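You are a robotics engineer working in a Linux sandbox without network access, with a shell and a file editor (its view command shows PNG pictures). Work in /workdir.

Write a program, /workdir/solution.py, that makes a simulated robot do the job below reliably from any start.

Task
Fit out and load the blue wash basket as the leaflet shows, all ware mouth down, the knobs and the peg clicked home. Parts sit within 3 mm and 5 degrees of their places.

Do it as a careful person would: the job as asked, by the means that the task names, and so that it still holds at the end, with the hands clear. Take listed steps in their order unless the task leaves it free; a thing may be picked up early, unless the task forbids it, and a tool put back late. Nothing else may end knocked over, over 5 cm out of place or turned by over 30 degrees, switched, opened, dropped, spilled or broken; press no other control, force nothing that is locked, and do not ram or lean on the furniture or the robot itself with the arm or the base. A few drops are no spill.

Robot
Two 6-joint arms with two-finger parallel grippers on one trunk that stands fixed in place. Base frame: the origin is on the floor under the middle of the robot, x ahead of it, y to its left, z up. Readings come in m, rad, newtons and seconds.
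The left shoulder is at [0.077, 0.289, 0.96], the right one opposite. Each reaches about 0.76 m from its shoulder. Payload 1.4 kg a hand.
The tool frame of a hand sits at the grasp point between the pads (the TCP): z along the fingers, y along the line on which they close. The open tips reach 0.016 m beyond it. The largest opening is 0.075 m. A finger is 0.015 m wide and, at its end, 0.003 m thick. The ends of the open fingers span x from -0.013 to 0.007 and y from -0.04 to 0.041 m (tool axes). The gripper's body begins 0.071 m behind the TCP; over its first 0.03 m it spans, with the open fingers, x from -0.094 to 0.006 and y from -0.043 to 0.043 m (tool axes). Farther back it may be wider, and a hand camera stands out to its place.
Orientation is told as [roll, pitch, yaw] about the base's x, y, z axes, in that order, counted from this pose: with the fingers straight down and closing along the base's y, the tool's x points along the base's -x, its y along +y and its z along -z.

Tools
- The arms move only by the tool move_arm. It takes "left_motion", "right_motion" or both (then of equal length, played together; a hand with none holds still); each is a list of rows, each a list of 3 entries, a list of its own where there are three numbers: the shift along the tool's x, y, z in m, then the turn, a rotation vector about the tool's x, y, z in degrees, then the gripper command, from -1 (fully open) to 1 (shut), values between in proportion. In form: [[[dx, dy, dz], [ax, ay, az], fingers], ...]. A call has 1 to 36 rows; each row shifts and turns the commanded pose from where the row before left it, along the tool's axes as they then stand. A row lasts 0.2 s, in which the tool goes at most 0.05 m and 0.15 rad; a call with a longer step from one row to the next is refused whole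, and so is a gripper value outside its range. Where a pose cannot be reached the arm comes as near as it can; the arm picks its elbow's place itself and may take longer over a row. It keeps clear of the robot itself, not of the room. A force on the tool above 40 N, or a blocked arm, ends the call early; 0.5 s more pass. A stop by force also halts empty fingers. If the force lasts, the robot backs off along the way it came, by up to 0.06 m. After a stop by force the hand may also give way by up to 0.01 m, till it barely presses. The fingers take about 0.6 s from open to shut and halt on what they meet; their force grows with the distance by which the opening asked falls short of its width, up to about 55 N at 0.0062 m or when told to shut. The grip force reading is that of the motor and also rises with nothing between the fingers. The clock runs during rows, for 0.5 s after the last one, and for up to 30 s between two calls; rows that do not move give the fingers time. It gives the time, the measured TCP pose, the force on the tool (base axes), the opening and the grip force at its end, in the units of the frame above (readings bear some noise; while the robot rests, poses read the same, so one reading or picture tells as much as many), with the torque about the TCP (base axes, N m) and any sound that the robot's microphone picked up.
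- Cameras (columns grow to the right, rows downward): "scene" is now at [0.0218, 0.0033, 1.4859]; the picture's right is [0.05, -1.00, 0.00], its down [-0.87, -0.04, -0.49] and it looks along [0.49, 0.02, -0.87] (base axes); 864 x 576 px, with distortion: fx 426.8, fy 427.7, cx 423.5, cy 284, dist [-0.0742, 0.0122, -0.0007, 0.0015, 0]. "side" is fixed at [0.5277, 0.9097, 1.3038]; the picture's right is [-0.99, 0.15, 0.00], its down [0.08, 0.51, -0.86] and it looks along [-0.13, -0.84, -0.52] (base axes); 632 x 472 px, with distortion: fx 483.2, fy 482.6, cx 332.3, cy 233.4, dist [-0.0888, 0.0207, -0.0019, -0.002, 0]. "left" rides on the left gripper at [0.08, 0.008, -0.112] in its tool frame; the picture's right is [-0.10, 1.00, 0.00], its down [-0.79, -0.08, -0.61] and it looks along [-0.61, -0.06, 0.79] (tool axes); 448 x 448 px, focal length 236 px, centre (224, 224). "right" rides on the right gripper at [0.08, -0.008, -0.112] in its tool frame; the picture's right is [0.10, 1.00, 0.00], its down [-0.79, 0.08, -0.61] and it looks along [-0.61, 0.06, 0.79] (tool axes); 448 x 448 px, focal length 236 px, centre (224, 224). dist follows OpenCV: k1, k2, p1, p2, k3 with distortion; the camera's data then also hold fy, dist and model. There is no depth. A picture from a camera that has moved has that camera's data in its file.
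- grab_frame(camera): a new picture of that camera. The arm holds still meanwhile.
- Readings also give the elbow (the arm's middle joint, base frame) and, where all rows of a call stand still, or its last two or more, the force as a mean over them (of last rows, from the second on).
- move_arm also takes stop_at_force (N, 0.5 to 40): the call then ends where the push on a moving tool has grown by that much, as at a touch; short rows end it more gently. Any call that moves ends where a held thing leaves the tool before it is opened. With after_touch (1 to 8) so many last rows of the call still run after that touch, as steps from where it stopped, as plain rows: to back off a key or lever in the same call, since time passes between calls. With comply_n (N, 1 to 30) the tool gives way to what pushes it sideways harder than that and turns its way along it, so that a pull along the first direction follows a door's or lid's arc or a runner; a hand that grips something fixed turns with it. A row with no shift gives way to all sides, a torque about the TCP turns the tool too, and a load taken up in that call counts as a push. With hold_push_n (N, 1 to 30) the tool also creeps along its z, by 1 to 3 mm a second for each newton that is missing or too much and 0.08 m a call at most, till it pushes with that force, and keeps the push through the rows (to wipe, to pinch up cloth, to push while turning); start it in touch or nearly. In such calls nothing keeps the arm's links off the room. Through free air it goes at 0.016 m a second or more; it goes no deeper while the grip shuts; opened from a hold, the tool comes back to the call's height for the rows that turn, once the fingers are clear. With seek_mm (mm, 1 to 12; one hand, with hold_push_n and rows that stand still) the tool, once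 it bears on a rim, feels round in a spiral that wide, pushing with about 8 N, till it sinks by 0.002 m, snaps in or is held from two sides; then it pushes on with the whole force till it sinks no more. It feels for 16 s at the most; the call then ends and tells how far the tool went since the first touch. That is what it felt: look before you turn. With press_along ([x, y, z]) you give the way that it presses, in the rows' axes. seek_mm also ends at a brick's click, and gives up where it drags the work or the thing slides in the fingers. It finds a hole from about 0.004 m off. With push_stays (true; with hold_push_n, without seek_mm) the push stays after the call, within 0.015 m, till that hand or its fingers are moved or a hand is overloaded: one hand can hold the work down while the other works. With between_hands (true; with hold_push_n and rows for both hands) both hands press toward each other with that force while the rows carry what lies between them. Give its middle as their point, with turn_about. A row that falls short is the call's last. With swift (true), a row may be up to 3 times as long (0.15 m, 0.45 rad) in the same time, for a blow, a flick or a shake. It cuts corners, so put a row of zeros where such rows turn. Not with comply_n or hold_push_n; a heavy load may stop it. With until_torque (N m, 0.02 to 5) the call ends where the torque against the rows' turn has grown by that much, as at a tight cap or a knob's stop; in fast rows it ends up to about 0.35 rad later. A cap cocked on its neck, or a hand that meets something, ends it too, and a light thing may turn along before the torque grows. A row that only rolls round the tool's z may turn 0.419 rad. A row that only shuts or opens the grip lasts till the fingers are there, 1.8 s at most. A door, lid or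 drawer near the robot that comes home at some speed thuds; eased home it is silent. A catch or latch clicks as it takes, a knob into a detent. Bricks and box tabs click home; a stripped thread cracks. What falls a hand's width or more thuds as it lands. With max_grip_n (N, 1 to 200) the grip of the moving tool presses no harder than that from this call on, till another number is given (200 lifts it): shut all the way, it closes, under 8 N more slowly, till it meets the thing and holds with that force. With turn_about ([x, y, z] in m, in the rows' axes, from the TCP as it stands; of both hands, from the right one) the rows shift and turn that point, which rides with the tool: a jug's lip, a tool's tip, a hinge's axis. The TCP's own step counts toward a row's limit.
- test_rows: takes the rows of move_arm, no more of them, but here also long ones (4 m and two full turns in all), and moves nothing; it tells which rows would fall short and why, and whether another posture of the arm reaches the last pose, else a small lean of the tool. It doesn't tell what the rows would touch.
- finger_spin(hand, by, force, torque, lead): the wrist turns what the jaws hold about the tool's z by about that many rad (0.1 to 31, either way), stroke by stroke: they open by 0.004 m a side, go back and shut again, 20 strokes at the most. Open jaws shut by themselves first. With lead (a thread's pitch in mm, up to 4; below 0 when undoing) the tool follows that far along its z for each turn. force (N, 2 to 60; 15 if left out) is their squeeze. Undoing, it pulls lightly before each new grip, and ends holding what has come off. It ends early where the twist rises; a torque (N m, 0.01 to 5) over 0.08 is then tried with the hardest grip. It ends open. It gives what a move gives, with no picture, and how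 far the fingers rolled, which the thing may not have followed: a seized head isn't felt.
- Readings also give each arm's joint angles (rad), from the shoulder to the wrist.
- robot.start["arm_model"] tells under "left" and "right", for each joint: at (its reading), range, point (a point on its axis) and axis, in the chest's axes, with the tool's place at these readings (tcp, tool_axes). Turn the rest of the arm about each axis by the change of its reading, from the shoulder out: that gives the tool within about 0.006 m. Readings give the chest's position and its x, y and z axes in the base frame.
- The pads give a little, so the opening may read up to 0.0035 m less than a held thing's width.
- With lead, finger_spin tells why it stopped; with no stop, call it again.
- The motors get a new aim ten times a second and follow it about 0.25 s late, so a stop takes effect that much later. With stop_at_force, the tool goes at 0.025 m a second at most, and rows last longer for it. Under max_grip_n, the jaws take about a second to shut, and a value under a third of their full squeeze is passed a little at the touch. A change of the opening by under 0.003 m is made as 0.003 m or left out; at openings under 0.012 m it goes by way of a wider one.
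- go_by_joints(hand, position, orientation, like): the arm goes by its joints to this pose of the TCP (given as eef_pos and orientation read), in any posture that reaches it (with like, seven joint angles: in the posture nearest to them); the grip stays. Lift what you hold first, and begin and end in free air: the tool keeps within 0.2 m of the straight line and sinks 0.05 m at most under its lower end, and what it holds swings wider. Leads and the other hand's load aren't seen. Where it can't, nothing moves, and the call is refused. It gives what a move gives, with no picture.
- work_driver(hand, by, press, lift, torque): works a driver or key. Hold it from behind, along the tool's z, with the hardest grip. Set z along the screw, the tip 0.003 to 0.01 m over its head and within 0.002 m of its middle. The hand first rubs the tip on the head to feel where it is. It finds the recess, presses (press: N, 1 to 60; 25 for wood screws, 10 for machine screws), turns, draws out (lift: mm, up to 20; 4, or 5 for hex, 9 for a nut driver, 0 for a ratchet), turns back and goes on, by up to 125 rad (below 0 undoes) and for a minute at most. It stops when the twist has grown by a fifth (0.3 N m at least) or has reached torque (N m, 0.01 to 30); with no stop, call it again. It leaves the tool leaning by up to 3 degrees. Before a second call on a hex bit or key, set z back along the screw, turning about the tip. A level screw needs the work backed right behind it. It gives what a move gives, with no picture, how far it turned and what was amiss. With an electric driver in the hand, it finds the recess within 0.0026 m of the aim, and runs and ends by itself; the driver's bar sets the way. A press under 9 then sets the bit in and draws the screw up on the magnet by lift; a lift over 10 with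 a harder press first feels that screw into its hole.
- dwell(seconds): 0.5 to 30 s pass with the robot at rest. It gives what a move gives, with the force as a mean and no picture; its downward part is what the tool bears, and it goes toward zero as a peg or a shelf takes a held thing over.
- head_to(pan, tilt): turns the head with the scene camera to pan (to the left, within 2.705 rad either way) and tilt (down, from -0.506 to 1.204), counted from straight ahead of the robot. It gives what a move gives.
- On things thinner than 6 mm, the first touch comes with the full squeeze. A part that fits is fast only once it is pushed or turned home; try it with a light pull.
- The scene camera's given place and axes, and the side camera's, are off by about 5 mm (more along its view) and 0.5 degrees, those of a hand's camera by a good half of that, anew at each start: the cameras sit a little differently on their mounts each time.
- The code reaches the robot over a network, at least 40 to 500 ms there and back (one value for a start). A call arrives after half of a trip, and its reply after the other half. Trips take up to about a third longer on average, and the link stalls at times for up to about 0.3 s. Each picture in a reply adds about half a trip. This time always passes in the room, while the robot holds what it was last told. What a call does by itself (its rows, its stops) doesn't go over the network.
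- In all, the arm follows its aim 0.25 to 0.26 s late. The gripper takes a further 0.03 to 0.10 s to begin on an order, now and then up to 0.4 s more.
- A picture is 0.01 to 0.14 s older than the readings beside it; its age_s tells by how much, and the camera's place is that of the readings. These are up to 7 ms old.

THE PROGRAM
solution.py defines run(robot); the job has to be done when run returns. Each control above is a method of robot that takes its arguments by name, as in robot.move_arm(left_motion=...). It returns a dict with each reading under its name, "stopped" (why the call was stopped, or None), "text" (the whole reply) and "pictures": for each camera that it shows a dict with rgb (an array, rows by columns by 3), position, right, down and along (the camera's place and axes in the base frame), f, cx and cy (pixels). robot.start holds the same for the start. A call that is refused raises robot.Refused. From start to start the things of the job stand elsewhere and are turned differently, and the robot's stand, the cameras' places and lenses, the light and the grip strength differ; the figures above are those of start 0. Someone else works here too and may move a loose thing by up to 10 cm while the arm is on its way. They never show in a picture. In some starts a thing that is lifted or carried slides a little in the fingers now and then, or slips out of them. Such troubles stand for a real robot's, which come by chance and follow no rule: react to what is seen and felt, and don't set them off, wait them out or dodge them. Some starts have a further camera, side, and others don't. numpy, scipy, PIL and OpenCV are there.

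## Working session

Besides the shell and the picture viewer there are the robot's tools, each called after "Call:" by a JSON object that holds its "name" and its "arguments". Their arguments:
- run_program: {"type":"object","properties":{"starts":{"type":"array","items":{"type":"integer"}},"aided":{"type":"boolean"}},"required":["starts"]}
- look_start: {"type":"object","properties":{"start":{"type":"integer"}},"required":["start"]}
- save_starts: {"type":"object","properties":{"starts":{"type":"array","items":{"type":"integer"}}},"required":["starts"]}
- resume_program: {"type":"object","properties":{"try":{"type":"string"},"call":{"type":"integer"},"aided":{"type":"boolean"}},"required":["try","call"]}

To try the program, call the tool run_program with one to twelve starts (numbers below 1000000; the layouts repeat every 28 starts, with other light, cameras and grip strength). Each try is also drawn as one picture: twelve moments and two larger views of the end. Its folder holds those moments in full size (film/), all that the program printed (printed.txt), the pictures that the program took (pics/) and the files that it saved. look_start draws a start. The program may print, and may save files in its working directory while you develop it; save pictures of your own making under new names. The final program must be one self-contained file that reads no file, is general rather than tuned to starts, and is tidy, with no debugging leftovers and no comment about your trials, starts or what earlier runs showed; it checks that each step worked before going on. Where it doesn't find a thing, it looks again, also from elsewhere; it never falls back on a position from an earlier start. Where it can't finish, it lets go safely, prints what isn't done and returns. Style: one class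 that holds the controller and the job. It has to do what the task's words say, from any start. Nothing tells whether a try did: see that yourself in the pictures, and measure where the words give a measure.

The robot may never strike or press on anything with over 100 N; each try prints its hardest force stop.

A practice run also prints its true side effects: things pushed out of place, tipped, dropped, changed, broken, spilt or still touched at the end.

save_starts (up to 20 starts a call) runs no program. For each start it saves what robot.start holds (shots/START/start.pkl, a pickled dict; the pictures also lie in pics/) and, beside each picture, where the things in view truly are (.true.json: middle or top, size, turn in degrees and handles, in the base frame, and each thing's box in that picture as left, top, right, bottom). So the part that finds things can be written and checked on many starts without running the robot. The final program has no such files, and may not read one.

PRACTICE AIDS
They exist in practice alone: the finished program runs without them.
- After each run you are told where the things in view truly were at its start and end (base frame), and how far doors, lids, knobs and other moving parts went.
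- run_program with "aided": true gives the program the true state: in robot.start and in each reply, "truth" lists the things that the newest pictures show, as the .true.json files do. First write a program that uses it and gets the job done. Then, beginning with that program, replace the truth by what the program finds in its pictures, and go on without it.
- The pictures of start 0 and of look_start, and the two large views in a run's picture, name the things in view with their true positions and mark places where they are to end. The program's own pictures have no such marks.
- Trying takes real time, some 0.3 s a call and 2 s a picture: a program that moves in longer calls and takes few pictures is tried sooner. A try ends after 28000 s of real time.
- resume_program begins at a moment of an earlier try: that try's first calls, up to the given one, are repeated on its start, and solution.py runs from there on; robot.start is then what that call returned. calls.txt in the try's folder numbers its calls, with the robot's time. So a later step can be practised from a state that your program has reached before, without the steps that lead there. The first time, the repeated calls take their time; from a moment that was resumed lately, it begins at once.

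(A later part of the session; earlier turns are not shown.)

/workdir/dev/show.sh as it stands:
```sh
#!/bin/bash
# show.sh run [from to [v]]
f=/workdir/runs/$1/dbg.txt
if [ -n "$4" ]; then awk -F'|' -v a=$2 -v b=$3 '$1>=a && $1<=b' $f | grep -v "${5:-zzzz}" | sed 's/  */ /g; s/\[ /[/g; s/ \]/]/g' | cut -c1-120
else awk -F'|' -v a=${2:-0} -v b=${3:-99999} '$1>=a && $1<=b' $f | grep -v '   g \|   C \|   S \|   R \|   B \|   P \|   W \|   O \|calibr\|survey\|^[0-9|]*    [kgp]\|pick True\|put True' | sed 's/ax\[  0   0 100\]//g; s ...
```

```bash
cd /workdir; cat dev/st.py; cat src/c_models.py; ls runs/029_start265 | head -30; sed -n 40,80p src/h_look.py
```

```text
# load(run, call) -> (module namespace, job) from a checkpoint with the current sources
import glob, pickle, io, sys, os
import numpy as np
np.set_printoptions(precision=3, suppress=True, linewidth=160)
M = {}
exec(compile(''.join(open(f).read() for f in sorted(glob.glob('/workdir/src/[a-z]_*.py'))), 'src', 'exec'), M)
M['_say'] = lambda *a: None
globals().update({k: v for k, v in M.items() if not k.startswith('__')})
class _U(pickle.Unpickler):
    def persistent_load(self, p): return STEPS[p[1]] if p[0] == 'k' else STEPS[p[1]].places[p[2]]
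def load(run, call):
    n = max(int(f[-8:-4]) for f in glob.glob(f'/workdir/runs/{run}/st*.pkl') if int(f[-8:-4]) <= call)
    j = BasketLoader.__new__(BasketLoader); vars(j).update(_U(open(f'/workdir/runs/{run}/st{n:04d}.pkl', 'rb')).load()); j.numbers = count(1000)
    return j

# ---------------------------------------------------------------- the hand

CAMERA_IN_TOOL = {
    hand: pose([0.0801, 0.0079 * s, -0.1119 - 0.0007 * s], Rotation.from_matrix(
        [[-0.0976 * s, -0.7871, -0.6091], [0.9952, -0.0772 * s, -0.0597 * s], [0, -0.612, 0.7908]]).as_matrix())
    for hand, s in SIDE.items()}
FULL_OPENING = 0.075
PAD = np.array([-0.0005, 0, 0.009])
# Sections of a finger from the tip up: z, x of the back edge, x of the front edge, thickness.
FINGER = [(0.0169, 0.0035, 0.0036, 0.0034), (0.007, -0.0126, 0.0055, 0.0037), (-0.003, -0.0213, 0.0055, 0.0055),
          (-0.013, -0.0292, 0.0055, 0.0074), (-0.03, -0.043, 0.0055, 0.0148), (-0.061, -0.0716, 0.0055, 0.0275)]


def finger_hulls(opening):
    sections = []
    for z, back, front, thickness in FINGER:
        gap = 0.04 * max(0, 0.007 - z)
        sections.append(np.array([[back, gap, z], [front, thickness, z], [min(front, 0.004), gap, z]]))
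    return [(np.vstack(pair) + [0, opening / 2, 0]) * [1, s, 1]
            for s in (1, -1) for pair in zip(sections, sections[1:])]


FINGER_LEVELS = np.arange(0.016, -0.06, -0.0033)
FINGER_SPHERES = 8 * len(FINGER_LEVELS)


def hand_spheres(hand, opening):
    """Spheres (x, y, z, radius) that stand for the fingers, the gripper's body and the camera."""
    table = np.array(FINGER[::-1])
    sections = zip(FINGER_LEVELS, *(np.interp(FINGER_LEVELS, table[:, 0], table[:, i]) for i in (1, 2, 3)))
    spheres = [(x, s * (opening / 2 + y), z, 0.001) for z, back, front, thickness in sections for s in (1, -1)
               for x in (back, front) for y in (0.001, thickness)]
    spheres += [(x, y, -0.083, 0.016) for x in (-0.082, -0.044, -0.006) for y in (-0.032, 0, 0.032)]
    spheres += [(-0.044, 0, z, 0.036) for z in (-0.115, -0.15, -0.18)]
    spheres += [(x, 0, -0.125, 0.015) for x in (0.01, 0.035, 0.06)] + [(0.088, 0.008 * SIDE[hand], -0.128, 0.018)]
    return np.array(spheres)


def hand_shape(opening):
    """Boxes that stand for the hand where it blocks a view."""
    fingers = [(back, 0.0055, *sorted((s * opening / 2, s * (opening / 2 + thickness))), z0, z1) for s in (1, -1)
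               for z0, z1, back, thickness in ((-0.003, 0.014, -0.012, 0.004), (-0.03, -0.003, -0.034, 0.01),
                                               (-0.071, -0.03, -0.062, 0.022))]
    return shape("dark", fingers + [(-0.094, 0.006, -0.043, 0.043, -0.22, -0.071), (0, 0.105, -0.026, 0.026, -0.145, -0.11)])


def arm_spheres(hand, q):
    """Spheres round the wrist's motors and the forearm, in the base frame."""
    _, elbow, wrist, pivot, T = links(hand, q)
    outward = rz(-SIDE[hand] * q[5]).T @ [1, 0, 0] @ (T[:3, :3] @ FINGERS_DOWN).T
    return np.array([[*wrist, 0.05], [*(wrist + elbow) / 2, 0.055], [*(pivot + 0.06 * outward), 0.04],
                     [*(pivot + 0.06 * outward + 0.6 * (wrist - pivot)), 0.04]])


# ---------------------------------------------------------------- the things
# The basket's frame lies on the table under its middle, x toward a handle, the socket at -y.

FLOOR, RIM, HANDLE_TOP, STUD_TOP = 0.0075, 0.0455, 0.0785, 0.099
INNER, OUTER, POST, HOLE_PITCH = 0.0975, 0.1015, 0.1115, 0.01322
WALLS = [(INNER, OUTER, -OUTER, OUTER, 0, RIM), (-OUTER, -INNER, -OUTER, OUTER, 0, RIM),
         (-OUTER, OUTER, INNER, OUTER, 0, RIM), (-OUTER, OUTER, -OUTER, -INNER, 0, RIM)]
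HANDLES = [(0.1017, 0.1213, -0.04, 0.04, 0, HANDLE_TOP), (-0.1213, -0.1017, -0.04, 0.04, 0, HANDLE_TOP)]
BASKET = shape(
    "blue", WALLS + HANDLES + [(-INNER, INNER, -INNER, INNER, 0, FLOOR)],
    [(POST, 0, 0, STUD_TOP, 0.004, 0.004), (-POST, 0, 0, STUD_TOP, 0.004, 0.004), (0, -POST, 0, RIM, 0.01, 0.01)],
    [box_corners(b) for b in HANDLES + [(-OUTER, OUTER, -OUTER, OUTER, 0.0035, RIM)]],
    [frame_edges(x - 0.0038, x + 0.0038, y - 0.0038, y + 0.0038, FLOOR, 1, 1, -1)
     for x in np.arange(-7, 8) * HOLE_PITCH for y in np.arange(-7, 8) * HOLE_PITCH])
BASKET_TOP_EDGES = np.vstack([frame_edges(-OUTER, OUTER, -OUTER, OUTER, RIM, 40, 40),
                              frame_edges(-INNER, INNER, -INNER, INNER, RIM, 40, 40, -1)]
                             + [frame_edges(*b[:4], HANDLE_TOP, 5, 16) for b in HANDLES])
BASKET_BOUNDS, BASKET_SURROUNDS = (
    shape("blue", [np.add(box, margin * np.array([-1, 1, -1, 1, 0, 0.6])) for box in HANDLES + [(*(-OUTER, OUTER) * 2, 0, RIM)]])
    for margin in (0.004, 0.045))
BASKET_FOOT = np.vstack([frame_edges(*b[:4], 0.004, n, n)[:, :3] for b, n in zip([(-OUTER, OUTER) * 2] + HANDLES, (16, 5, 5))]
                        + [box_corners((-OUTER, OUTER, -OUTER, OUTER, 0.004, 0.004)), 0.01 * circle(8) + [0, -POST, 0.004]])

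# The trays' frames lie on the table under the middle of the ware and of the dividers.
TRAY_TOP, WARE_PITCH = 0.008, 0.083
WARE_TRAY = shape("white", [(-0.198, 0.126, -0.126, 0.126, 0, TRAY_TOP)])
RACK_TRAY = shape("white", [(-0.073, 0.256, -0.13, 0.13, 0, TRAY_TOP)])
HOLDER_PLACE, HOLDER_TOP = [-0.164, -0.085, 0], 0.023
PEG_HOLDER = shape("white", rounds=[(0, 0, 0, HOLDER_TOP, 0.01, 0.01)])
RAILS = shape("white", [(-0.06, 0.06, y - 0.008, y + 0.008, 0, 0.02) for y in (-0.073, 0.073)])

# Room that the hands keep out of: the table, the robot's stand and, from the ware tray, the leaflet and the wall.
TABLE_TOP = (shape("grey", [(0, 2, -2, 2, 0, TABLE)]), np.eye(4))
STAND = (shape("grey", [(-0.4, 0.2, -0.6, 0.6, 0, 0.905)]), np.eye(4))
BACKDROP = shape("grey", [(0.135, 0.5, -0.15, 0.45, 0, 0.3), (-0.6, 0.5, -0.6, -0.33, 0, 0.8)])

# A part's frame lies in its middle (the peg's in the middle of its head), z up as it is to end.
CELL = 0.065


def turned_shape(colour, heights, radii, middle):
    return shape(colour, rounds=[(0, 0, z0 - middle, z1 - middle, r0, r1)
                                 for z0, z1, r0, r1 in zip(heights, heights[1:], radii, radii[1:])])


def divider_shape(colour, slots):
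    """A plate with two slots in its upper (slots = 1) or lower edge."""
    def plate(corners):
        return np.array([[x, y, z * slots] for x, z in corners for y in (-0.0015, 0.0015)])

    hulls = [plate([(-0.095, -0.019), (0.095, -0.019), (0.097, -0.017), (-0.097, -0.017), (0.097, 0), (-0.097, 0)])]
    for a, b in ((-0.097, -0.0347), (-0.0305, 0.0305), (0.0347, 0.097)):
        hulls.append(plate([(a, -0.01), (b, -0.01), (a, 0.014), (b, 0.014), (a + 0.0025, 0.019), (b - 0.0025, 0.019)]))
    return shape(colour, [(-0.097, 0.097, -0.0015, 0.0015, -0.019, 0.019)], hulls=hulls)


GRID_PITCH, GRID_FACE, GRID_SEAT = np.array([0.0195, 0.0214]), -0.008, 0.08
GRID_HOLES = [frame_edges(x - 0.0072, x + 0.0072, y - 0.0081, y + 0.0081, GRID_FACE, 2, 2, -1)
              for x in np.arange(-4.5, 5) * GRID_PITCH[0] for y in np.arange(-3.5, 4) * GRID_PITCH[1]]
GRID_BORDER = [line_edges([a * x0, b * y0, GRID_FACE], [a * x1, b * y1, GRID_FACE], [a * ox, b * oy, 0], n)
               for a in (1, -1) for b in (1, -1)
               for x0, y0, x1, y1, ox, oy, n in ((0, 0.088, 0.1, 0.088, 0, 1, 16), (0.1, 0.035, 0.1, 0.088, 1, 0, 9),
                                                 (0.1, 0.035, 0.1225, 0.035, 0, 1, 5),
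                                                 (0.1225, 0, 0.1225, 0.035, 1, 0, 8))]
GRID_SHAPE = shape("grey", [(-0.1, 0.1, -0.088, 0.088, -0.013, GRID_FACE), (-0.1225, 0.1225, -0.035, 0.035, -0.013, GRID_FACE),
                            (-0.03, 0.03, -0.006, 0.006, GRID_FACE, 0.013)], edges=GRID_HOLES + GRID_BORDER)


def grasp(height, tilt, along=0.0, yaw=0.0):
    """The tool's pose in a part's frame, with the pads at that height and so far along it toward the camera."""
    return pose(turn=rz(yaw)) @ pose([-along, 0, height], tool_axes(0, rad(tilt))) @ pose(-PAD)


def grip_tilt(G):
    """The tilt in degrees of a grasp across a part's axis; not a number for one along it."""
    return np.degrees(np.arctan2(-G[2, 0], -G[2, 2])) if abs(G[2, 1]) < 0.5 else np.nan


def make_kind(name, form, grip_at, width, squeeze, entry, places, turn=0.0):
    """A sort of part: where and how hard it is gripped, and how far above its place it starts to engage."""
    corners, is_round = np.vstack(form.hulls), len(form.rounds) > 0
    if is_round:
        tilts = [-150, -135, -120, -105, -90, -75, -60, -52, -46, -40, -30, -20, -10, 0,
                 10, 18, 25, 31, 36, 40, 43, 46, 52, 56, 60, 64, 75, 90, 105, 120, 135, 150]
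        grasps = [(grasp(grip_at * np.sign(90 - abs(tilt)), tilt), width) for tilt in tilts]
        if name == "peg":
            grasps = [(G if abs(tilt) < 30 else grasp(0, tilt) @ pose([0, 0, -0.003]), width)
                      for tilt, (G, _) in zip(tilts, grasps)]
        low, high = corners[:, 2].min(), corners[:, 2].max()
        grasps += [(pose([0, 0, (low + high) / 2], rx(s * np.pi / 2)) @ grasp(0, 0), high - low) for s in (1, -1)]
    else:
        along = 0.02 if width < 0.005 else 0.0
        grasps = [(grasp(grip_at, tilt, along), width) for tilt in (-10, 0, 10, 18, 25, 31, 36, 40)]
        if form is GRID_SHAPE:
            grasps += [(grasp(grip_at, tilt, yaw=np.pi / 2), 0.06) for tilt in (0, 10, 18, 25, 31, 36, 40)]
        else:
            grasps += [(pose([x, 0, 0], rx(np.pi / 2)) @ grasp(height, tilt, yaw=yaw), 0.038) for x in (-0.055, 0.055)
                       for yaw in (0, np.pi) for height, tilt in ((0.0007, -27), (0.0022, -14), (0.0034, 0), (0.0043, 25))]
    below = -corners[:, 2].min()
    feet = np.array([[x, 0, -below] for x in ([0] if is_round else corners[:, 0].max() * np.array([-1, 1]))])
    spins = np.array([pose(turn=rz(rad(a))) for a in range(0, 360, 10 if is_round else 180)])
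    leans = [ry(share * np.arctan2(corners[:, 0].max(), below)) for share in (-0.56, -0.3, 0, 0.3, 0.56)]
    leaning = np.array([spin @ pose((-(corners @ lean[2]).min() - below) * UP, lean) for lean in leans for spin in spins])
    return Record(name=name, form=form, corners=corners, below=below, feet=feet, surface=surface(form), round=is_round,
                  grasps=grasps, spins=spins, leaning=leaning, leeway=0.011 if width < 0.025 else 0.014, squeeze=squeeze,
                  entry=entry, places=[pose([x, y, z + below], rz(turn)) for x, y, z in places])


def ware_row(y):
    return [(x, y, FLOOR) for x in (-CELL, 0, CELL)]


PEG = make_kind("peg", turned_shape("purple", [0, 0.0015, 0.013, 0.0131, 0.028, 0.031],
                                    [0.0026, 0.0038, 0.0038, 0.01, 0.01, 0.008], 0.022),
                0.002, 0.02, 40, 0.013, [(0, -POST, RIM - 0.013)])
LOWER = make_kind("lower divider", divider_shape("orange", 1), 0.009, 0.003, 20, 0.038,
                  [(0, CELL / 2, FLOOR), (0, -CELL / 2, FLOOR)])
UPPER = make_kind("upper divider", divider_shape("yellow", -1), 0.009, 0.003, 20, 0.038,
                  [(-CELL / 2, 0, FLOOR), (CELL / 2, 0, FLOOR)], np.pi / 2)
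SAUCE_POT = make_kind("sauce pot", turned_shape("steel", [0, 0.003, 0.0595, 0.062], [0.0265, 0.0249, 0.0202, 0.019], 0.031),
                      0.018, 0.042, 14, 0.038, ware_row(CELL))
TASTING_CUP = make_kind("tasting cup", turned_shape("red", [0, 0.064, 0.066], [0.0254, 0.0186, 0.0175], 0.033),
                        0.019, 0.039, 12, 0.038, ware_row(0))
MILK_POT = make_kind("milk pot", turned_shape("green", [0, 0.008, 0.02, 0.04, 0.0573, 0.061],
                                              [0.025, 0.022, 0.0234, 0.0233, 0.0224, 0.0197], 0.0305),
                     0.017, 0.044, 14, 0.038, ware_row(-CELL))
GRID = make_kind("grid", GRID_SHAPE, 0.003, 0.012, 45, STUD_TOP - GRID_SEAT, [(0, 0, GRID_SEAT)])
KNOB = make_kind("knob", turned_shape("dark", [0, 0.015, 0.018, 0.02], [0.0114, 0.0114, 0.0104, 0.006], 0.01),
                 0.0025, 0.022, 45, STUD_TOP - GRID_SEAT - 0.005, [(x, 0, GRID_SEAT + 0.005) for x in (-POST, POST)])
WARE, DIVIDERS, PUSH_FITS = (SAUCE_POT, TASTING_CUP, MILK_POT), (LOWER, UPPER), (PEG, KNOB)
STEPS = (PEG, *DIVIDERS, *WARE, GRID, KNOB)


# Ways to take hold of the basket, by a wall or by the end of a handle, each with the opening that it needs.
BASKET_GRASPS = [(pose(turn=rz(side * np.pi / 2)) @ pose([along * s, out, 0], rz(way)) @ grasp(height, tilt, 0.007), opening)
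                 for sides, along, out, height, opening in ((range(4), 0.066, INNER + 0.002, RIM - 0.013, 0.021),
                                                            ((1, 3), 0.034, POST, HANDLE_TOP - 0.01, 0.033))
                 for side, s, way, tilt in product(sides, (1, -1), (0, np.pi), (0, 15, 30))]

def stroke_point(slope):
    """Where the peg's head is, from the holder's top, when its pin slopes so much toward the holder and touches it."""
    height = min(PEG.below * np.cos(max(slope, 0)) - 0.008, 0.014)
    return np.array([-0.0137 - (PEG.below * np.sin(slope) if slope > 0 else height * np.tan(slope)), 0, height])


# The tilts of a grasp in which a peg or knob is pushed home: from, to and best.
PUSH_TILTS, BEST_TILT = (-1, 26), 15
calls.txt
dbg.txt
ex0075.pkl
ex0104.pkl
ex0121.pkl
ex0233.pkl
ex0353.pkl
film
film.png
log.pkl
o0048_Pr.jpg
o0052_Pr.jpg
o0056_Pr.jpg
o0059_Pr.jpg
o0066_Pr.jpg
o0075_Pr.jpg
o0080_Pl.jpg
o0082_Pl.jpg
o0087_Pl.jpg
o0089_Pl.jpg
o0091_Pr.jpg
o0107_Pl.jpg
o0124_Pl.jpg
o0129_Pl.jpg
o0139_Pl.jpg
o0151_Pl.jpg
o0166_Pl.jpg
o0178_Pl.jpg
o0190_Pl.jpg
o0202_Pl.jpg
    def look_at(self, hand, point, away, yaw=0.0, tilt=0.0, part=None, aside=False):
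        """Brings a hand's camera to a clear view of the point, as near to the wished one as it can, and looks.

        A view from aside leaves the other hand where it is, and crosses that hand's line of sight.
        """
        azimuth, choices, other = np.arctan2(point[1] - 0.3 * SIDE[hand], point[0] - 0.06), [], OTHER[hand]
        screens = self.standing(part) + [(hand_shape(self.opening(other)), self.tool(other))]
        sight = unit(point - (self.tool(other) @ self.arms[other].mount)[:3, 3])
        for more_yaw, lean, farther in product((0, 20, -20, 45, -45, 70, -70, 95, -95), (-10, 0, 10, 20, 30, 38),
                                               (1, 1.2, 1.5, 2)):
            turn = tool_axes(azimuth + rad(yaw + more_yaw), rad(lean))
            eye = point - turn @ [-0.39, 0, 0.92] * away * farther
            T = pose(eye - turn @ self.arms[hand].mount[:3, 3], turn)
            cost = 0.4 * self.posture_cost(hand, T) + abs(more_yaw) / 30 + abs(lean - tilt) / 15 + 4 * (farther - 1)
            if part and cost < np.inf:
                cost += 8 * hidden(eye, apply(self.pose_of(part), part.kind.surface) + 0.003 * UP, screens).mean()
            choices.append((cost + aside * 4 * (sight @ unit(point - eye)) ** 2, T))

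        def clear(T):
            spheres = self.spheres(hand, [T], self.opening(hand), self.held(hand))
            return (gaps(spheres, self.obstacles(self.held(hand)))[0] > (0.02 if self.arms[hand].looks > 1 else 0.04)
                    and (not aside or sphere_gaps(spheres, self.other_arm(hand))[0] > ARM_GAP + 0.02))

        for T in islice((T for cost, T in sorted(choices, key=lambda choice: choice[0]) if cost < np.inf and clear(T)), 6):
            if self.travel(hand, T) or self.reply["stopped"]:
                break
        return self.look(hand)

    def match_basket(self, view):
        """The basket's fit in a hand's view, or None."""
        B, solids = self.basket(), self.things()
        fit = fit_basket(view, B, doubt(0.004, 0.012), solids)
        if self.arms[view.hand].looks < 2 or fit.rim < 0.45 or fit.stray > 0.004:
            other = fit_basket(view, B, doubt(0.02, 0.08), solids, coarse=True)
            fit = other if other.score + other.rim - 9 * other.stray > fit.score + fit.rim - 9 * fit.stray + 0.05 else fit
        if not (fit.score + fit.rim > 0.55 and fit.rim > 0.25 and fit.count > 30 and fit.stray < 0.012):
            fit = Record(T=B, information=np.zeros((6, 6)))
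        for grid in self.placed(GRID):
            lid = fit_part(view, GRID, fit.T @ grid.T, doubt(0.004, 0.012), 11, self.things(grid))
            if lid.score > 0.6 and lid.count > 60:
                information = np.linalg.inv(moved_doubt(lid.covariance + doubt(0.0004, 0.002), grid.T))
```

```bash
cd /workdir; dev/show.sh 029_start257 | grep -v 'Push\|CHECK.*True \[\|drag' | cut -c1-200 | tail -90
```

```text
213 PLAN peg [444 20 762] ax[-96 -27 5] left tilt nan w31 cost 20 -> stage [416 69 758] ax[-87 -49 0]
241 examine peg True [412 73 761] ax[-87 -49 1] 1.62 lift 13
241 PLAN peg [412 73 761] ax[-87 -49 1] left tilt 75 w20 cost 11 -> place [325 101 794]
251 holder 56.52543 [0. 2. 0.]
258 swung 78 [-2.1 -0.3 12.]
260 holder 42.59459 [0. 0. 0.]
270 swung 78 [-3.3 -0.4 13.5]
272 holder 52.762733 [0. 0. 0.]
282 swung 78 [-3.8 -0.5 14.1]
284 holder 34.919624 [0. 0. 0.]
294 swung 74 [-4.3 -0.5 14.6]
296 holder 76.50133 [1. -2. 0.]
303 swung 75 [-4.5 -0.5 14.7]
305 holder 66.80564 [-1. 2. 0.]
315 swung 74 [-4.8 -0.4 14.9]
317 holder 75.88314 [0. -2. 0.]
327 swung 81 [-5.2 -0.5 14.9]
327 put False
337 set_aside True
343 examine peg True [410 71 761] ax[100 1 5] 1.50 lift 72
343 PLAN peg [410 71 761] ax[100 1 5] left tilt 90 w20 cost 11 -> place [325 100 794]
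353 holder 54.795105 [0. 3. 0.]
362 swung 86 [-1.6 -0.2 12.2]
370 swung 80 [-3.1 -0.4 14.3]
372 holder 24.182304 [0. -1. 0.]
382 swung 80 [-3.9 -0.4 15.5]
384 holder 22.814941 [-1. 1. 0.]
394 swung 80 [-4.3 -0.4 15.9]
396 holder 74.78989 [1. -1. 0.]
406 swung 79 [-4.5 -0.5 16.]
408 holder 72.40939 [0. 0. 0.]
417 swung 77 [-4.6 -0.5 16.]
419 holder 49.163254 [1. 0. 0.]
427 swung 82 [-5. -0.4 15.9]
427 put False
439 set_aside True
445 examine peg True [406 75 763] ax[100 1 4] 1.45 lift 72
445 PLAN peg [406 75 763] ax[100 1 4] left tilt 75 w20 cost 12 -> place [325 100 794]
458 holder 53.46781 [-2. 3. 0.]
465 swung 80 [-2.9 -0.2 9.8]
467 holder 37.520973 [-1. -1. 0.]
467 put False
478 set_aside True
484 examine peg True [407 76 761] ax[100 5 8] 1.49 lift 72
484 PLAN peg [407 76 761] ax[100 5 8] left tilt 64 w20 cost 8 -> place [324 101 794]
495 lift True roll -13 held
497 holder 79.88672 [0. 1. 0.]
507 swung 52 [0.7 -0.3 12.1]
515 swung 52 [1.1 -0.1 11.3]
517 holder 12.41333 [-19. 12. 0.]
527 swung 51 [1. -0.2 11.1]
529 holder 17.41999 [2. 0. 0.]
542 swung 47 [0.8 -0.2 10.9]
544 holder 12.176308 [-18. 12. 0.]
554 swung 47 [1.2 -0.1 10.2]
556 holder 13.057419 [-12. 0. 0.]
566 swung 42 [1.3 -0. 9.9]
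568 holder 54.278496 [2. -2. 0.]
578 swung 40 [0.9 -0.1 10.1]
578 put False
581 set_aside True
586 examine peg True [449 -319 749] ax[-32 95 2] 1.84 lift 13
586 PLAN peg [449 -319 749] ax[-32 95 2] right tilt -75 w20 cost 14 -> stage [414 69 758] ax[-87 -48 0]
611 examine peg True [418 64 760] ax[-88 -48 3] 1.48 lift 72
611 PLAN peg [418 64 760] ax[-88 -48 3] left tilt 90 w20 cost 16 -> place [325 101 794]
624 holder 61.985886 [-2. 1. 0.]
632 swung 89 [-2.8 -0.3 9.2]
634 holder 49.79386 [-1. 2. 0.]
634 put False
648 set_aside True
653 examine peg True [436 99 760] ax[87 -48 -2] 1.36 lift 72
653 PLAN peg [436 99 760] ax[87 -48 -2] left tilt 90 w20 cost 16 -> place [325 101 794]
667 holder 52.221413 [0. -1. 0.]
677 swung 85 [-0.4 -0.3 11.6]
686 swung 81 [-1.6 -0.3 13.4]
688 holder 11.457703 [2. 2. 0.]
698 swung 80 [-2.6 -0.5 14.8]
700 holder 36.415146 [0. 2. 0.]
713 swung 70 [-3.7 -0.5 16.1]
726 swung 69 [-4. -0.6 16.2]
728 holder 9.027042 [-2. -20. 0.]
737 swung 67 [-4. -0.5 16.1]
739 holder 53.37628 [-1. -1. 0.]
747 swung 60 [-3.6 -0.6 15.]
747 put False
761 set_aside True
761 STEP peg False
767 examine peg True [466 94 760] ax[-86 -51 5] 1.69 lift 13
767 PLAN grid [613 452 761] left tilt 25 w60 cost 2 -> place [435 94 833]
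801 CAP
```

```bash
cd /workdir; for r in runs/029_start2*; do echo "== $r"; grep -h 'PLAN peg\|swung\|STEP peg' $r/dbg.txt | cut -c1-130 | sed 's/\[[^]]*\] ax\[[^]]*\]//' | awk '{printf "%s; ", $0} END {print ""}' | sed 's/  */ /g; s/swung \([-0-9]*\) \[[^]]*\]/sw \1/g' | cut -c1-900; done
```

```text
== runs/029_start252
56|163 PLAN peg right tilt -90 w20 cost 12 -> stage [401 5 758] ax[-87 49 0] t7; 73|205 PLAN peg right tilt -75 w20 cost 13 -> stage [382 -25 758] ax[-51 86 0] t5; 101|268 PLAN peg right tilt 75 w20 cost 7 -> place [289 6 794] ax[ 0 0 100] t3; 119|327 sw 40; 127|341 sw 15; 216|443 STEP peg True; 
== runs/029_start253
85|221 PLAN peg right tilt -0 w20 cost 2 -> place [300 4 794] ax[ 0 0 100] t2; 305|466 PLAN peg right tilt 90 w20 cost 13 -> place [301 4 794] ax[ 0 0 100] t2; 325|515 sw 25; 351|559 STEP peg True; 
== runs/029_start254
56|151 PLAN peg right tilt 120 w20 cost 15 -> stage [435 143 758] ax[88 47 0] t5; 80|234 PLAN peg left tilt 75 w20 cost 6 -> place [323 147 794] ax[ 0 0 100] t3; 98|281 sw 77; 120|328 PLAN peg left tilt 75 w20 cost 13 -> place [323 147 794] ax[ 0 0 100] t4; 137|370 sw 76; 147|385 sw 81; 157|402 sw 85; 167|418 sw 85; 177|435 sw 85; 187|452 sw 86; 197|468 sw 92; 214|503 PLAN peg left tilt 90 w20 cost 18 -> stage [414 114 758] ax[88 47 0] t8; 242|576 PLAN peg left tilt 64 w20 cost 9 -> place [323 147 794] ax[ 0 0 100] t5; 261|624 sw 65; 280|671 PLAN peg right tilt 75 w20 cost 6 -> place [321 147 794] ax[ 0 0 100] t4; 300|714 sw 37; 307|728 sw 28; 314|739 sw 20; 351|786 STEP peg True; 
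== runs/029_start255
72|186 PLAN peg right tilt -75 w20 cost 13 -> stage [478 -16 758] ax[-87 50 0] t5; 90|224 PLAN peg right tilt 75 w20 cost 5 -> place [387 14 794] ax[ 0 0 100] t3; 108|264 sw 34; 116|278 sw 0; 360|572 PLAN peg left tilt -0 w20 cost 1 -> place [386 15 794] ax[ 0 0 100] t4; 396|638 STEP peg True; 
== runs/029_start256
56|167 PLAN peg right tilt nan w31 cost 15 -> stage [385 31 758] ax[-50 87 0] t8; 82|239 PLAN peg right tilt 75 w20 cost 6 -> place [293 60 794] ax[ 0 0 100] t3; 102|292 sw -1; 115|325 PLAN peg left tilt nan w31 cost 13 -> stage [383 31 758] ax[-50 87 0] t6; 145|407 PLAN peg right tilt 75 w20 cost 6 -> place [292 60 794] ax[ 0 0 100] t3; 163|459 sw 73; 172|480 sw 44; 179|495 sw 19; 202|530 STEP peg True; 
== runs/029_start257
56|159 PLAN peg left tilt 75 w20 cost 12 -> place [326 102 794] ax[ 0 0 100] t5; 78|221 PLAN peg left tilt -135 w20 cost 27 -> stage [417 70 759] ax[-77 -43 -47] t6; 110|316 PLAN peg left tilt 90 w20 cost 9 -> place [324 101 794] ax[ 0 0 100] t3; 132|368 sw 54; 142|384 sw 52; 152|399 sw 52; 164|416 sw 51; 174|433 sw 51; 186|454 sw 52; 195|469 sw 50; 213|515 PLAN peg left tilt nan w31 cost 20 -> stage [416 69 758] ax[-87 -49 0] t6; 241|582 PLAN peg left tilt 75 w20 cost 11 -> place [325 101 794] ax[ 0 0 100] t4; 258|630 sw 78; 270|649 sw 78; 282|670 sw 78; 294|691 sw 74; 303|706 sw 75; 315|725 sw 74; 327|744 sw 81; 343|783 PLAN peg left tilt 90 w20 cost 11 -> place [325 100 794] ax[ 0 0 100] t4; 362|840 sw 86; 370|853 sw 80; 382|872 sw 80; 394|892 sw 80; 406|911 sw 79; 417|929 sw 77; 427|946 sw 82; 445|989 PLAN peg left tilt 75 w20 cost 12 -> place [325 100 794] ax[ 0 0 100] t4; 465|1043 
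== runs/029_start260
56|157 PLAN peg right tilt -135 w20 cost 28 -> stage [424 68 759] ax[ 76 -45 -47] t6; 73|195 PLAN peg left tilt -135 w20 cost 29 -> stage [424 68 759] ax[-77 -43 -47] t6; 104|268 PLAN peg left tilt 75 w20 cost 7 -> place [333 97 794] ax[ 0 0 100] t2; 125|315 sw 81; 136|334 sw 81; 146|351 sw 82; 158|371 sw 80; 180|416 PLAN peg right tilt 90 w20 cost 10 -> place [333 97 794] ax[ 0 0 100] t3; 201|480 sw 33; 208|493 sw 18; 406|695 STEP peg True; 
== runs/029_start263
85|216 PLAN peg right tilt 75 w20 cost 6 -> place [323 -1 794] ax[ 0 0 100] t4; 104|261 sw 29; 111|275 sw 23; 148|329 STEP peg True; 
== runs/029_start264
68|184 PLAN peg right tilt 75 w20 cost 5 -> place [339 96 794] ax[ 0 0 100] t3; 87|226 sw 30; 94|241 sw 19; 128|286 STEP peg True; 
== runs/029_start265
56|159 PLAN peg right tilt nan w31 cost 14 -> stage [383 77 758] ax[85 52 0] t10; 75|213 PLAN peg left tilt nan w31 cost 15 -> stage [432 108 758] ax[ 52 -85 0] t7; 104|291 PLAN peg left tilt 75 w20 cost 5 -> place [290 104 794] ax[ 0 0 100] t3; 121|344 PLAN peg left tilt 90 w20 cost 7 -> place [290 103 794] ax[ 0 0 100] t3; 139|398 sw 87; 151|418 sw 88; 166|444 sw 90; 178|467 sw 91; 190|488 sw 99; 202|510 sw 99; 213|527 sw 105; 233|567 PLAN peg right tilt 90 w20 cost 10 -> place [291 103 794] ax[ 0 0 100] t3; 256|625 sw 33; 263|638 sw 6; 296|682 STEP peg True; 
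== runs/029_start266
56|169 PLAN peg right tilt nan w31 cost 20 -> stage [450 -3 758] ax[-53 85 0] t4; 82|230 PLAN peg right tilt 75 w20 cost 7 -> place [356 25 794] ax[ 0 0 100] t2; 101|298 sw 68; 109|314 sw 59; 119|331 sw 39; 128|351 sw 24; 161|402 STEP peg True; 
== runs/029_start267
56|170 PLAN peg right tilt 90 w20 cost 7 -> place [290 10 794] ax[ 0 0 100] t4; 75|212 sw 24; 85|236 PLAN peg right tilt 90 w20 cost 12 -> place [290 10 794] ax[ 0 0 100] t2; 106|280 sw 5; 152|342 STEP peg True; 
```

```bash
cd /workdir; cat dev/v.sh; W=200 dev/v.sh 029_start257 241 285
```

```text
#!/bin/bash
# v.sh run from to [exclude]
/workdir/dev/show.sh $1 $2 $3 v "${4:-   g }" | sed 's/^\([0-9]*\)|[0-9]*/\1/; s/True/T/; s/ ax\[0 0 100\]//g; s/ divider//' | cut -c1-${W:-95}
241 B l T 0.61 0.50 n501 [-0.6 -1.2 0.1][-0.1 -0. 0.1]
241 examine peg T [412 73 761] ax[-87 -49 1] 1.62 lift 13 t7
241 PLAN peg [412 73 761] ax[-87 -49 1] left tilt 75 w20 cost 11 -> place [325 101 794] t4
244 B l T 0.68 0.60 n658 [0.2 0.1 -0.6][0. -0. -0.1]
244 P l peg basket T 0.69 n50 s0.1 [1. 0.6 -0.3][-0. 0. -0.1]
247 pick T open 19.8 F 36
249 P l peg left T 0.88 n48 s-0.3 [-0.8 -0.3 -0.5][0.5 -0.9 0.4]
251 holder 56.52543 [0. 2. 0.]
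255 S [0.4 0.4 0.5] [-0.5 0.9 0.] [1.0, -2.5, 0.5] 5.4
258 R [(78, 0.95, 52), (77, 0.95, 52), (63, 0.66, 33), (58, 0.65, 33), (46, 0.92, 48), (46, 0.92, 48), (35, 0.62, 34
258 swung 78 [-2.1 -0.3 12.]
258 P l peg left T 0.93 n52 s-0.2 [0.3 -0.6 -0.1][-0.5 -0.3 0.]
260 holder 42.59459 [0. 0. 0.]
264 S [-1.2 2.6 -0.5] [-0.5 0.9 0.] [2.6, -3.1, -0.6] 4.4
265 S [-0.7 2.3 -1.3] [-0.5 0.9 0.] [2.5, -2.7, 0.1] 5.1
266 S [-0.6 1.8 0.2] [-0.5 0.9 0.] [0.7, -1.4, 1.7] 4.4
270 R [(79, 0.96, 52), (79, 0.96, 52), (78, 0.96, 52), (59, 0.64, 33), (45, 0.89, 47), (45, 0.9, 46), (44, 0.9, 48),
270 swung 78 [-3.3 -0.4 13.5]
270 P l peg left T 0.95 n52 s0.1 [0.2 -0.4 -0.1][0.4 0.3 0.]
272 holder 52.762733 [0. 0. 0.]
276 S [-1. 3. -1.1] [-0.5 0.9 0.] [0.8, -3.1, -0.3] 5.0
277 S [-0.9 2.6 -1.4] [-0.5 0.9 0.] [1.7, -4.9, -0.7] 5.0
278 S [-0.6 2.3 0.2] [-0.5 0.9 0.] [-0.3, 0.0, 2.3] 4.9
282 R [(78, 0.98, 52), (77, 0.97, 51), (76, 0.97, 51), (61, 0.67, 33), (47, 0.86, 44), (46, 0.88, 45), (45, 0.89, 46
282 swung 78 [-3.8 -0.5 14.1]
282 P l peg left T 0.96 n52 s0.1 [0.1 -0.3 -0.][-0.2 -0.1 0.]
284 holder 34.919624 [0. 0. 0.]
```

```bash
cd /workdir; for r in runs/0[12]*_start*; do [ -f $r/dbg.txt ] || continue; awk -v r=$r '/PLAN peg/{h=($0 ~ / left /)?"L":"R"} /swung/{s=s" "h $3} END{if(s!="") print r, s}' $r/dbg.txt; done | cut -c1-200; cat dev/pv.py | head -40; ls runs/029_start257/*.jpg | sed 's/.*\///' | tr '\n' ' ' | cut -c1-900
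```

```text
runs/018_start105  R88.0182147750265 R92.03528493528847 R86.97928798053005 R88.24278315833214
runs/018_start84  R-76.56358424790739 R-72.35039919796762 R-74.04024144928827 R-74.36667251140854
runs/019_start105  R38.603131013481665 R19.02290036872012
runs/019_start84  R-1.4303518869250527
runs/019_start89  R-1.7409534882972526 R-1.3796318080399617 R-1.3450978108748444 R-1.3007945226711206 R-1.3088294282911364
runs/023_start105  R51.715779657777105 R21.23239498873957
runs/023_start84  R80.4454376929375 R71.35322699034938 R72.99630180635425 R71.07112632829829 R70.78162037716241 R90.45631071575941 R93.11454847978305 R89.66137945510091 R89.87066460032537 R87.15904136
runs/023_start93  R39.92266289547177 R36.190157894807925 R33.138201434726334 R33.43205539604292 R32.80793759583973 R63.92328740261115 R62.29001500131632 R62.80416639952292 R62.392795728944876 R62.3694
runs/024_start112  R35 R22
runs/024_start119  R33 R20
runs/024_start121  R101 R22
runs/024_start124  R75 R62 R22
runs/025_start140  R33 R18
runs/025_start143  R37 R14
runs/028_start230  R14
runs/028_start231  R24
runs/028_start233  R35 R13
runs/028_start234  L43 L30 L30 L30 L30 L32 R95 R95 R37 R21
runs/029_start252  R40 R15
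runs/029_start253  R25
runs/029_start254  L77 L76 L81 L85 L85 L85 L86 L92 L65 R37 R28 R20
runs/029_start255  R34 R0
runs/029_start256  R-1 R73 R44 R19
runs/029_start257  L54 L52 L52 L51 L51 L52 L50 L78 L78 L78 L74 L75 L74 L81 L86 L80 L80 L80 L79 L77 L82 L80 L52 L52 L51 L47 L47 L42 L40 L89 L85 L81 L80 L70 L69 L67 L60
runs/029_start260  L81 L81 L82 L80 R33 R18
runs/029_start263  R29 R23
runs/029_start264  R30 R19
runs/029_start265  L87 L88 L90 L91 L99 L99 L105 R33 R6
runs/029_start266  R68 R59 R39 R24
runs/029_start267  R24 R5
# pv.py RUN cols scale N[:x,y,w,h] ... raw pictures by call number (hand pictures turned upright)
import sys,pickle,cv2,numpy as np
run,cols,sc=sys.argv[1],int(sys.argv[2]),float(sys.argv[3]); ims=[]; logs={}
for n in sys.argv[4:]:
    n,*crop=n.split(':'); run,n=n.split('/') if '/' in n else (run,n); n=int(n)
    if run not in logs: logs[run]=pickle.load(open(f'/workdir/runs/{run}/log.pkl','rb'))
    L=logs[run]; off=0
    while not L[n-off][2].get('pictures'): off+=1
    c,p=list(L[n-off][2]['pictures'].items())[0]; im=cv2.imdecode(p['rgb'],1)[...,::-1]
    if c!='scene': im=im[::-1,::-1]
    if crop: x,y,w,h=map(int,crop[0].split(',')); im=im[y:y+h,x:x+w]
    im=(255*(im/255.)**0.75).astype(np.uint8)
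    im=cv2.resize(np.ascontiguousarray(im),None,fx=sc,fy=sc,interpolation=cv2.INTER_CUBIC if sc>1 else cv2.INTER_AREA); cv2.putText(im,str(n-off)+c[0],(3,14),0,.5,(0,255,255),1); ims.append(im)
H=max(i.shape[0] for i in ims); W=max(i.shape[1] for i in ims); ims=[cv2.copyMakeBorder(i,0,H-i.shape[0],0,W-i.shape[1],0) for i in ims]
while len(ims)%cols: ims.append(ims[0]*0)
cv2.imwrite('/workdir/v/a.png',np.vstack([np.hstack(ims[i:i+cols]) for i in range(0,len(ims),cols)]))
o0048_Pr.jpg o0052_Pr.jpg o0056_Pr.jpg o0060_Pl.jpg o0078_Pr.jpg o0082_Pl.jpg o0084_Pl.jpg o0092_Pl.jpg o0094_Pl.jpg o0096_Pr.jpg o0113_Pl.jpg o0120_Pl.jpg o0132_Pl.jpg o0142_Pl.jpg o0152_Pl.jpg o0164_Pl.jpg o0174_Pl.jpg o0186_Pl.jpg o0195_Pl.jpg o0197_Pl.jpg o0200_Pl.jpg o0202_Pr.jpg o0213_Pl.jpg o0216_Pl.jpg o0223_Pl.jpg o0225_Pl.jpg o0244_Pl.jpg o0249_Pl.jpg o0258_Pl.jpg o0270_Pl.jpg o0282_Pl.jpg o0294_Pl.jpg o0303_Pl.jpg o0315_Pl.jpg o0327_Pl.jpg o0329_Pl.jpg o0331_Pl.jpg o0333_Pr.jpg o0346_Pl.jpg o0351_Pl.jpg o0362_Pl.jpg o0370_Pl.jpg o0382_Pl.jpg o0394_Pl.jpg o0406_Pl.jpg o0417_Pl.jpg o0427_Pl.jpg o0429_Pl.jpg o0431_Pl.jpg o0433_Pr.jpg o0448_Pl.jpg o0456_Pl.jpg o0465_Pl.jpg o0469_Pl.jpg o0471_Pl.jpg o0473_Pr.jpg o0487_Pl.jpg o0495_Pl.jpg o0507_Pl.jpg o0515_Pl.jpg o0527_Pl.jpg o0542_Pl.jpg o0554_Pl.jpg o0566_Pl.jpg o0578_Pl.jpg o0586_Pr.jpg o0589_Pr.jpg o0594_Pr.jpg o0596_Pr.jpg o05
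```

```bash
cd /workdir; cat src/f_control.py
```

```text
# ---------------------------------------------------------------- controller and job

FRICTION = rad([0.15, 0.85, 0.5, 0.4, 0.33, 0.35])
BACKLASH = rad([0.15, 0.04, 0.04, 0.03, 0.04, 0.1])
STIFFNESS = np.array([80, 80, 80, 11, 10, 10])
ARM_SPREAD = np.r_[rad([0.6, 0.6, 1.0, 3.0, 1.8, 2.2]), 0.012, 0.006, 0.004]
LOOK_NOISE, NO_DOUBT = doubt(0.0007, rad(0.15)), np.zeros((6, 6))
HOVER, ARM_GAP, BLOCKED = 0.05, 0.055, 100
POKES = np.vstack([np.zeros((2, 2)), 0.002 * circle(6)[:, :2], 0.004 * circle(10)[:, :2]])
PARKED = {hand: pose([0.22, 0.39 * s, 1.1], tool_axes(rad(30 * s), rad(30))) for hand, s in SIDE.items()}


class BasketLoader:
    """Drives both arms, keeps track of every part, and does the leaflet's steps in their order."""

    def __init__(self, robot):
        self.robot, self.reply = robot, robot.start
        self.arms = {}
        for hand in SIDE:
            read = self.read_pose(hand)
            self.arms[hand] = Record(
                command=read, q=inverse(hand, read), lag=np.array([-FRICTION, FRICTION]), play=np.zeros(6),
                synced=False, grip=-1.0, mount=CAMERA_IN_TOOL[hand], mounts=[], local=np.eye(4), looks=0, watching=None)
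        # The filter's state: each arm's joint offsets and shift, then the basket's x, y and turn.
        self.state = np.zeros(21)
        self.covariance = np.diag(np.r_[ARM_SPREAD, ARM_SPREAD, 0.002, 0.002, 0.006] ** 2)
        self.parts, self.trays, self.fixtures, self.bounds, self.mirages = [], [], [], [STAND], []
        self.numbers, self.clicks, self.basket_misses, self.arranged = count(), 0, 0, None

    # ------------------------------------------------------------ where things are

    def read_pose(self, hand):
        turn = Rotation.from_euler("xyz", self.reply[hand + "_orientation"]).as_matrix()
        return pose(self.reply[hand + "_eef_pos"], turn @ FINGERS_DOWN)

    def errors(self, hand, state=None):
        own = (self.state if state is None else state)[0 if hand == "left" else 9:]
        return own[:6], own[6:9]

    def modelled_pose(self, hand, q, state=None):
        offsets, shift = self.errors(hand, state)
        return shifted(forward(hand, q - self.arms[hand].play + offsets), shift)

    def tool(self, hand):
        arm = self.arms[hand]
        return self.modelled_pose(hand, arm.q) @ arm.local

    def joints(self, hand, T):
        """The joint angles, as they would read, that put the tool truly at T; None when out of reach."""
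        offsets, shift = self.errors(hand)
        q = inverse(hand, shifted(T @ inv(self.arms[hand].local), -shift))
        return None if q is None else q - offsets

    def opening(self, hand):
        return self.reply[hand + "_grip_width"]

    def basket(self, state=None):
        x, y, turn = (self.state if state is None else state)[18:]
        return pose([x, y, TABLE], rz(turn))

    def frame(self, name):
        """A part's pose is kept in the frame of what carries it: the table, the basket or a hand."""
        return np.eye(4) if name == "table" else self.basket() if name == "basket" else self.tool(name)

    def pose_of(self, part):
        return self.frame(part.frame) @ part.T

    def over_basket(self, point):
        return np.abs(apply(inv(self.basket()), point)[:2]).max() < POST + 0.006

    def set_pose(self, part, T, frame=None):
        part.frame = frame or ("basket" if self.over_basket(T[:3, 3]) else "table")
        part.T = inv(self.frame(part.frame)) @ T

    def held(self, hand):
        return next((part for part in self.parts if part.frame == hand), None)

    def things(self, *but):
        return [(part.kind.form, self.pose_of(part)) for part in self.parts if part not in but]

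    def loose_things(self, *but):
        return [(part.kind.form, part.T) for part in self.parts if part.frame == "table" and part not in but]

    def standing(self, *but):
        """All that stands on the table or the trays."""
        return self.fixtures + [(BASKET, self.basket())] + self.things(*but)

    def obstacles(self, *but):
        return [TABLE_TOP] + self.bounds + self.trays + self.standing(*but)

    def support(self, point):
        """The height of the table, a tray or the basket's floor under the point."""
        probe = np.array([[*point[:2], TABLE + 0.004]])
        return TABLE + TRAY_TOP * (not self.trays or distance(probe, self.trays + [(BASKET, self.basket())])[0] < 0)

    # ------------------------------------------------------------ moving

    def take_joints(self, hand, q):
        arm = self.arms[hand]
        if q is not None:
            arm.play, arm.q = np.clip(arm.play + q - arm.q, -BACKLASH, BACKLASH), q

    def take_reply(self, reply):
        heard = reply["text"].lower().partition("heard")[2]
        self.reply, self.clicks = reply, self.clicks + ("snap" in heard or "click" in heard)
        for hand in SIDE:
            self.take_joints(hand, inverse(hand, self.read_pose(hand)))

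    def sync(self, hand):
        """Gives the arm an absolute aim where it stands, so that its commanded pose is known."""
        arm, place = self.arms[hand], self.read_pose(hand)
        with suppress(self.robot.Refused):
            self.take_reply(self.robot.go_by_joints(
                hand=hand, position=self.reply[hand + "_eef_pos"], orientation=self.reply[hand + "_orientation"],
                like=self.reply[hand + "_joint angles"]))
            arm.command, arm.synced = place, True

    def send(self, hand, commands, **options):
        """Plays a list of commanded poses, one or more rows each. Tells whether all were played."""
        arm, rows, last = self.arms[hand], [], self.arms[hand].command
        for T in commands:
            step = to_vector(inv(last) @ T)
            n = int(max(np.linalg.norm(step[:3]) / 0.048, np.linalg.norm(step[3:]) / 0.145)) + 1
            for i in range(n):
                shift = to_pose(step * i / n)[:3, :3].T @ step[:3] / n
                rows.append([shift.tolist(), np.degrees(step[3:] / n).tolist(), float(arm.grip)])
            last = T
        for i in range(0, len(rows), 36):
            self.take_reply(self.robot.move_arm(**{hand + "_motion": rows[i:i + 36]}, **options))
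            if self.reply["stopped"] or "out of reach" in self.reply["text"]:
                arm.command, arm.synced = self.read_pose(hand), False
                self.arms[OTHER[hand]].synced &= not self.reply["stopped"]
                return False
        arm.command = last
        return True

    def make_way(self, hand):
        """Parks the other hand if it has just kept this one from moving. Tells whether it did."""
        crowded = "the other arm" in self.reply["text"] and not self.held(OTHER[hand])
        if crowded:
            self.park(OTHER[hand])
        return crowded

    def drive(self, hand, path, rest=1, free=True):
        """Follows a path of joint angles, leading each joint by its friction, which it learns in free air."""
        arm = self.arms[hand]
        start, before = arm.q, arm.q - arm.play
        aim = inverse(hand, arm.command)
        aim, way, commands = start.copy() if aim is None else aim, np.zeros(6), []
        for q in path:
            moves = np.abs(q - before) > rad(0.04)
            way[moves] = np.sign(q - before)[moves]
            before = np.where(moves, q, before)
            aim = np.where(way == 0, aim, q + way * BACKLASH + np.where(way > 0, arm.lag[1], arm.lag[0]))
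            commands.append(forward(hand, np.clip(aim, JOINT_LOW, JOINT_HIGH)))
        played = self.send(hand, commands + commands[-1:] * rest)
        if played and free and arm.synced and np.linalg.norm(self.reply[hand + "_wrist_force"]) < 4:
            for j in np.flatnonzero(way):
                side, gain = int(way[j] > 0), 0.35 if abs(arm.q[j] - start[j]) < rad(6) else 0.15
                change = gain * np.clip(aim[j] - arm.q[j] - arm.lag[side, j], -FRICTION[j], FRICTION[j])
                arm.lag[side, j] += change
                arm.lag[1 - side, j] += 0.4 * change
            arm.lag = np.clip(arm.lag, [-2 * FRICTION, -0.2 * FRICTION], [0.2 * FRICTION, 2 * FRICTION])
        return played

    def glide(self, hand, T, speed=0.012, **options):
        """Moves the tool straight to T, by speed metres a row, easing in at the end."""
        now = self.tool(hand)
        step = to_vector(inv(now) @ T)
        n = int(max(np.linalg.norm(step[:3]) / speed, np.linalg.norm(step[3:]) / (6 * speed)) + 0.8)
        shares = [*np.arange(1, n) / n, 1 - 0.3 / n, 1] if n else [1]
        path = [self.joints(hand, now @ to_pose(step * share)) for share in shares]
        if any(q is None for q in path) or np.minimum(path[-1] - JOINT_LOW, JOINT_HIGH - path[-1]).min() < 0:
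            return False
        return self.drive(hand, path, **options) or self.make_way(hand) and self.drive(hand, path[-2:], **options)

    def settle(self, hand, T, points, within):
        """Glides to T, and again till these points of the tool lie that near to where they belong."""
        for _ in range(4):
            if not self.glide(hand, T):
                return False
            off = np.linalg.norm((apply(self.tool(hand), points) - apply(T, points))[:, :2], axis=1).max()
            if off < within:
                break
        return off < within + 0.004

    def creep(self, hand, T, point):
        """Lets the tool down to T in small steps, steering a point of it back onto its plumb line after each.

        It stops early where the tool no longer follows, because it rests on something.
        """
        arm, behind = self.arms[hand], 0
        for _ in range(16):
            tool = self.tool(hand)
            off = apply(T, point) - apply(tool, point)
            if off[2] > -0.0005 or behind > 0.0024:
                break
            turn, pivot = rz(0.6 * yaw_of(T @ inv(tool))), apply(arm.command, point)
            down = 0.002 if np.linalg.norm(off[:2]) < 0.0009 else 0.0012
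            if not self.send(hand, [pose(pivot + [*0.7 * off[:2], -down], turn) @ shifted(arm.command, -pivot)] * 2):
                return False
            behind = max(0, behind + down + (self.tool(hand) - tool)[2, 3])
        return True

    def push(self, hand, poses, point, forces):
        """Leads the tool through the poses, a row each, while a point of it bears on something with those forces."""
        path = []
        for T, force in zip(poses, forces):
            q = self.joints(hand, T)
            if q is None:
                return False
            places = np.array([apply(forward(hand, q + 1e-4 * e), point) for e in np.eye(7, 6)])
            path.append(q + (places[:6] - places[6]) @ force / 1e-4 / STIFFNESS)
        return self.drive(hand, path, free=False)

    def press(self, hand, T, point, forces):
        return self.push(hand, [T] * len(forces), point, np.outer(forces, -UP))

    def route(self, hand, T):
        """The joint path to T that goes up as far as the things on the way need, across, and down."""
        arm, part = self.arms[hand], self.held(hand)
        ends, goal, routes = (self.tool(hand), T), self.joints(hand, T), []
        for level in np.arange(min(end[2, 3] for end in ends), 1.14, 0.02):
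            vias = [self.raised(hand, end, level - end[2, 3]) if level > end[2, 3] else end for end in ends]
            vias = [None if via is None else self.joints(hand, via) for via in vias]
            if goal is None or any(q is None for q in vias):
                continue
            across = [self.modelled_pose(hand, q) for q in [vias[0]] + joint_path(*vias)]
            spheres = self.spheres(hand, across, self.opening(hand), part)
            room, apart = gaps(spheres, self.obstacles(part)).min(), sphere_gaps(spheres, self.other_arm(hand)).min()
            routes.append(Record(room=min(room, 0.018), apart=apart, path=(
                joint_path(arm.q, vias[0], 0.07) + joint_path(*vias) + joint_path(vias[1], goal, 0.06))))
            if room >= 0.018:
                break
        return max(routes, key=lambda route: route.room, default=None)

    def travel(self, hand, T):
        """Goes to T through free air, after the other hand has made way if it has to and can."""
        arm, parking = self.arms[hand], T is PARKED[hand]
        arm.local, arm.watching = np.eye(4), None
        for _ in range(2):
            if not arm.synced:
                self.sync(hand)
            route = self.route(hand, T)
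            if route is None:
                return False
            if route.apart < ARM_GAP and not parking:
                if self.held(OTHER[hand]):
                    return False
                self.park(OTHER[hand])
            if self.drive(hand, route.path):
                return True
            if parking or not self.make_way(hand):
                break
        return False

    def park(self, hand):
        for _ in range(2):
            if np.linalg.norm(self.tool(hand)[:3, 3] - PARKED[hand][:3, 3]) > 0.05:
                self.travel(hand, PARKED[hand])

    def set_fingers(self, hand, opening, **options):
        arm = self.arms[hand]
        grip, arm.grip = arm.grip, np.clip(1 - 2 * opening / FULL_OPENING, -1, 1)
        if options or grip != arm.grip:
            self.send(hand, [arm.command], **options)
```

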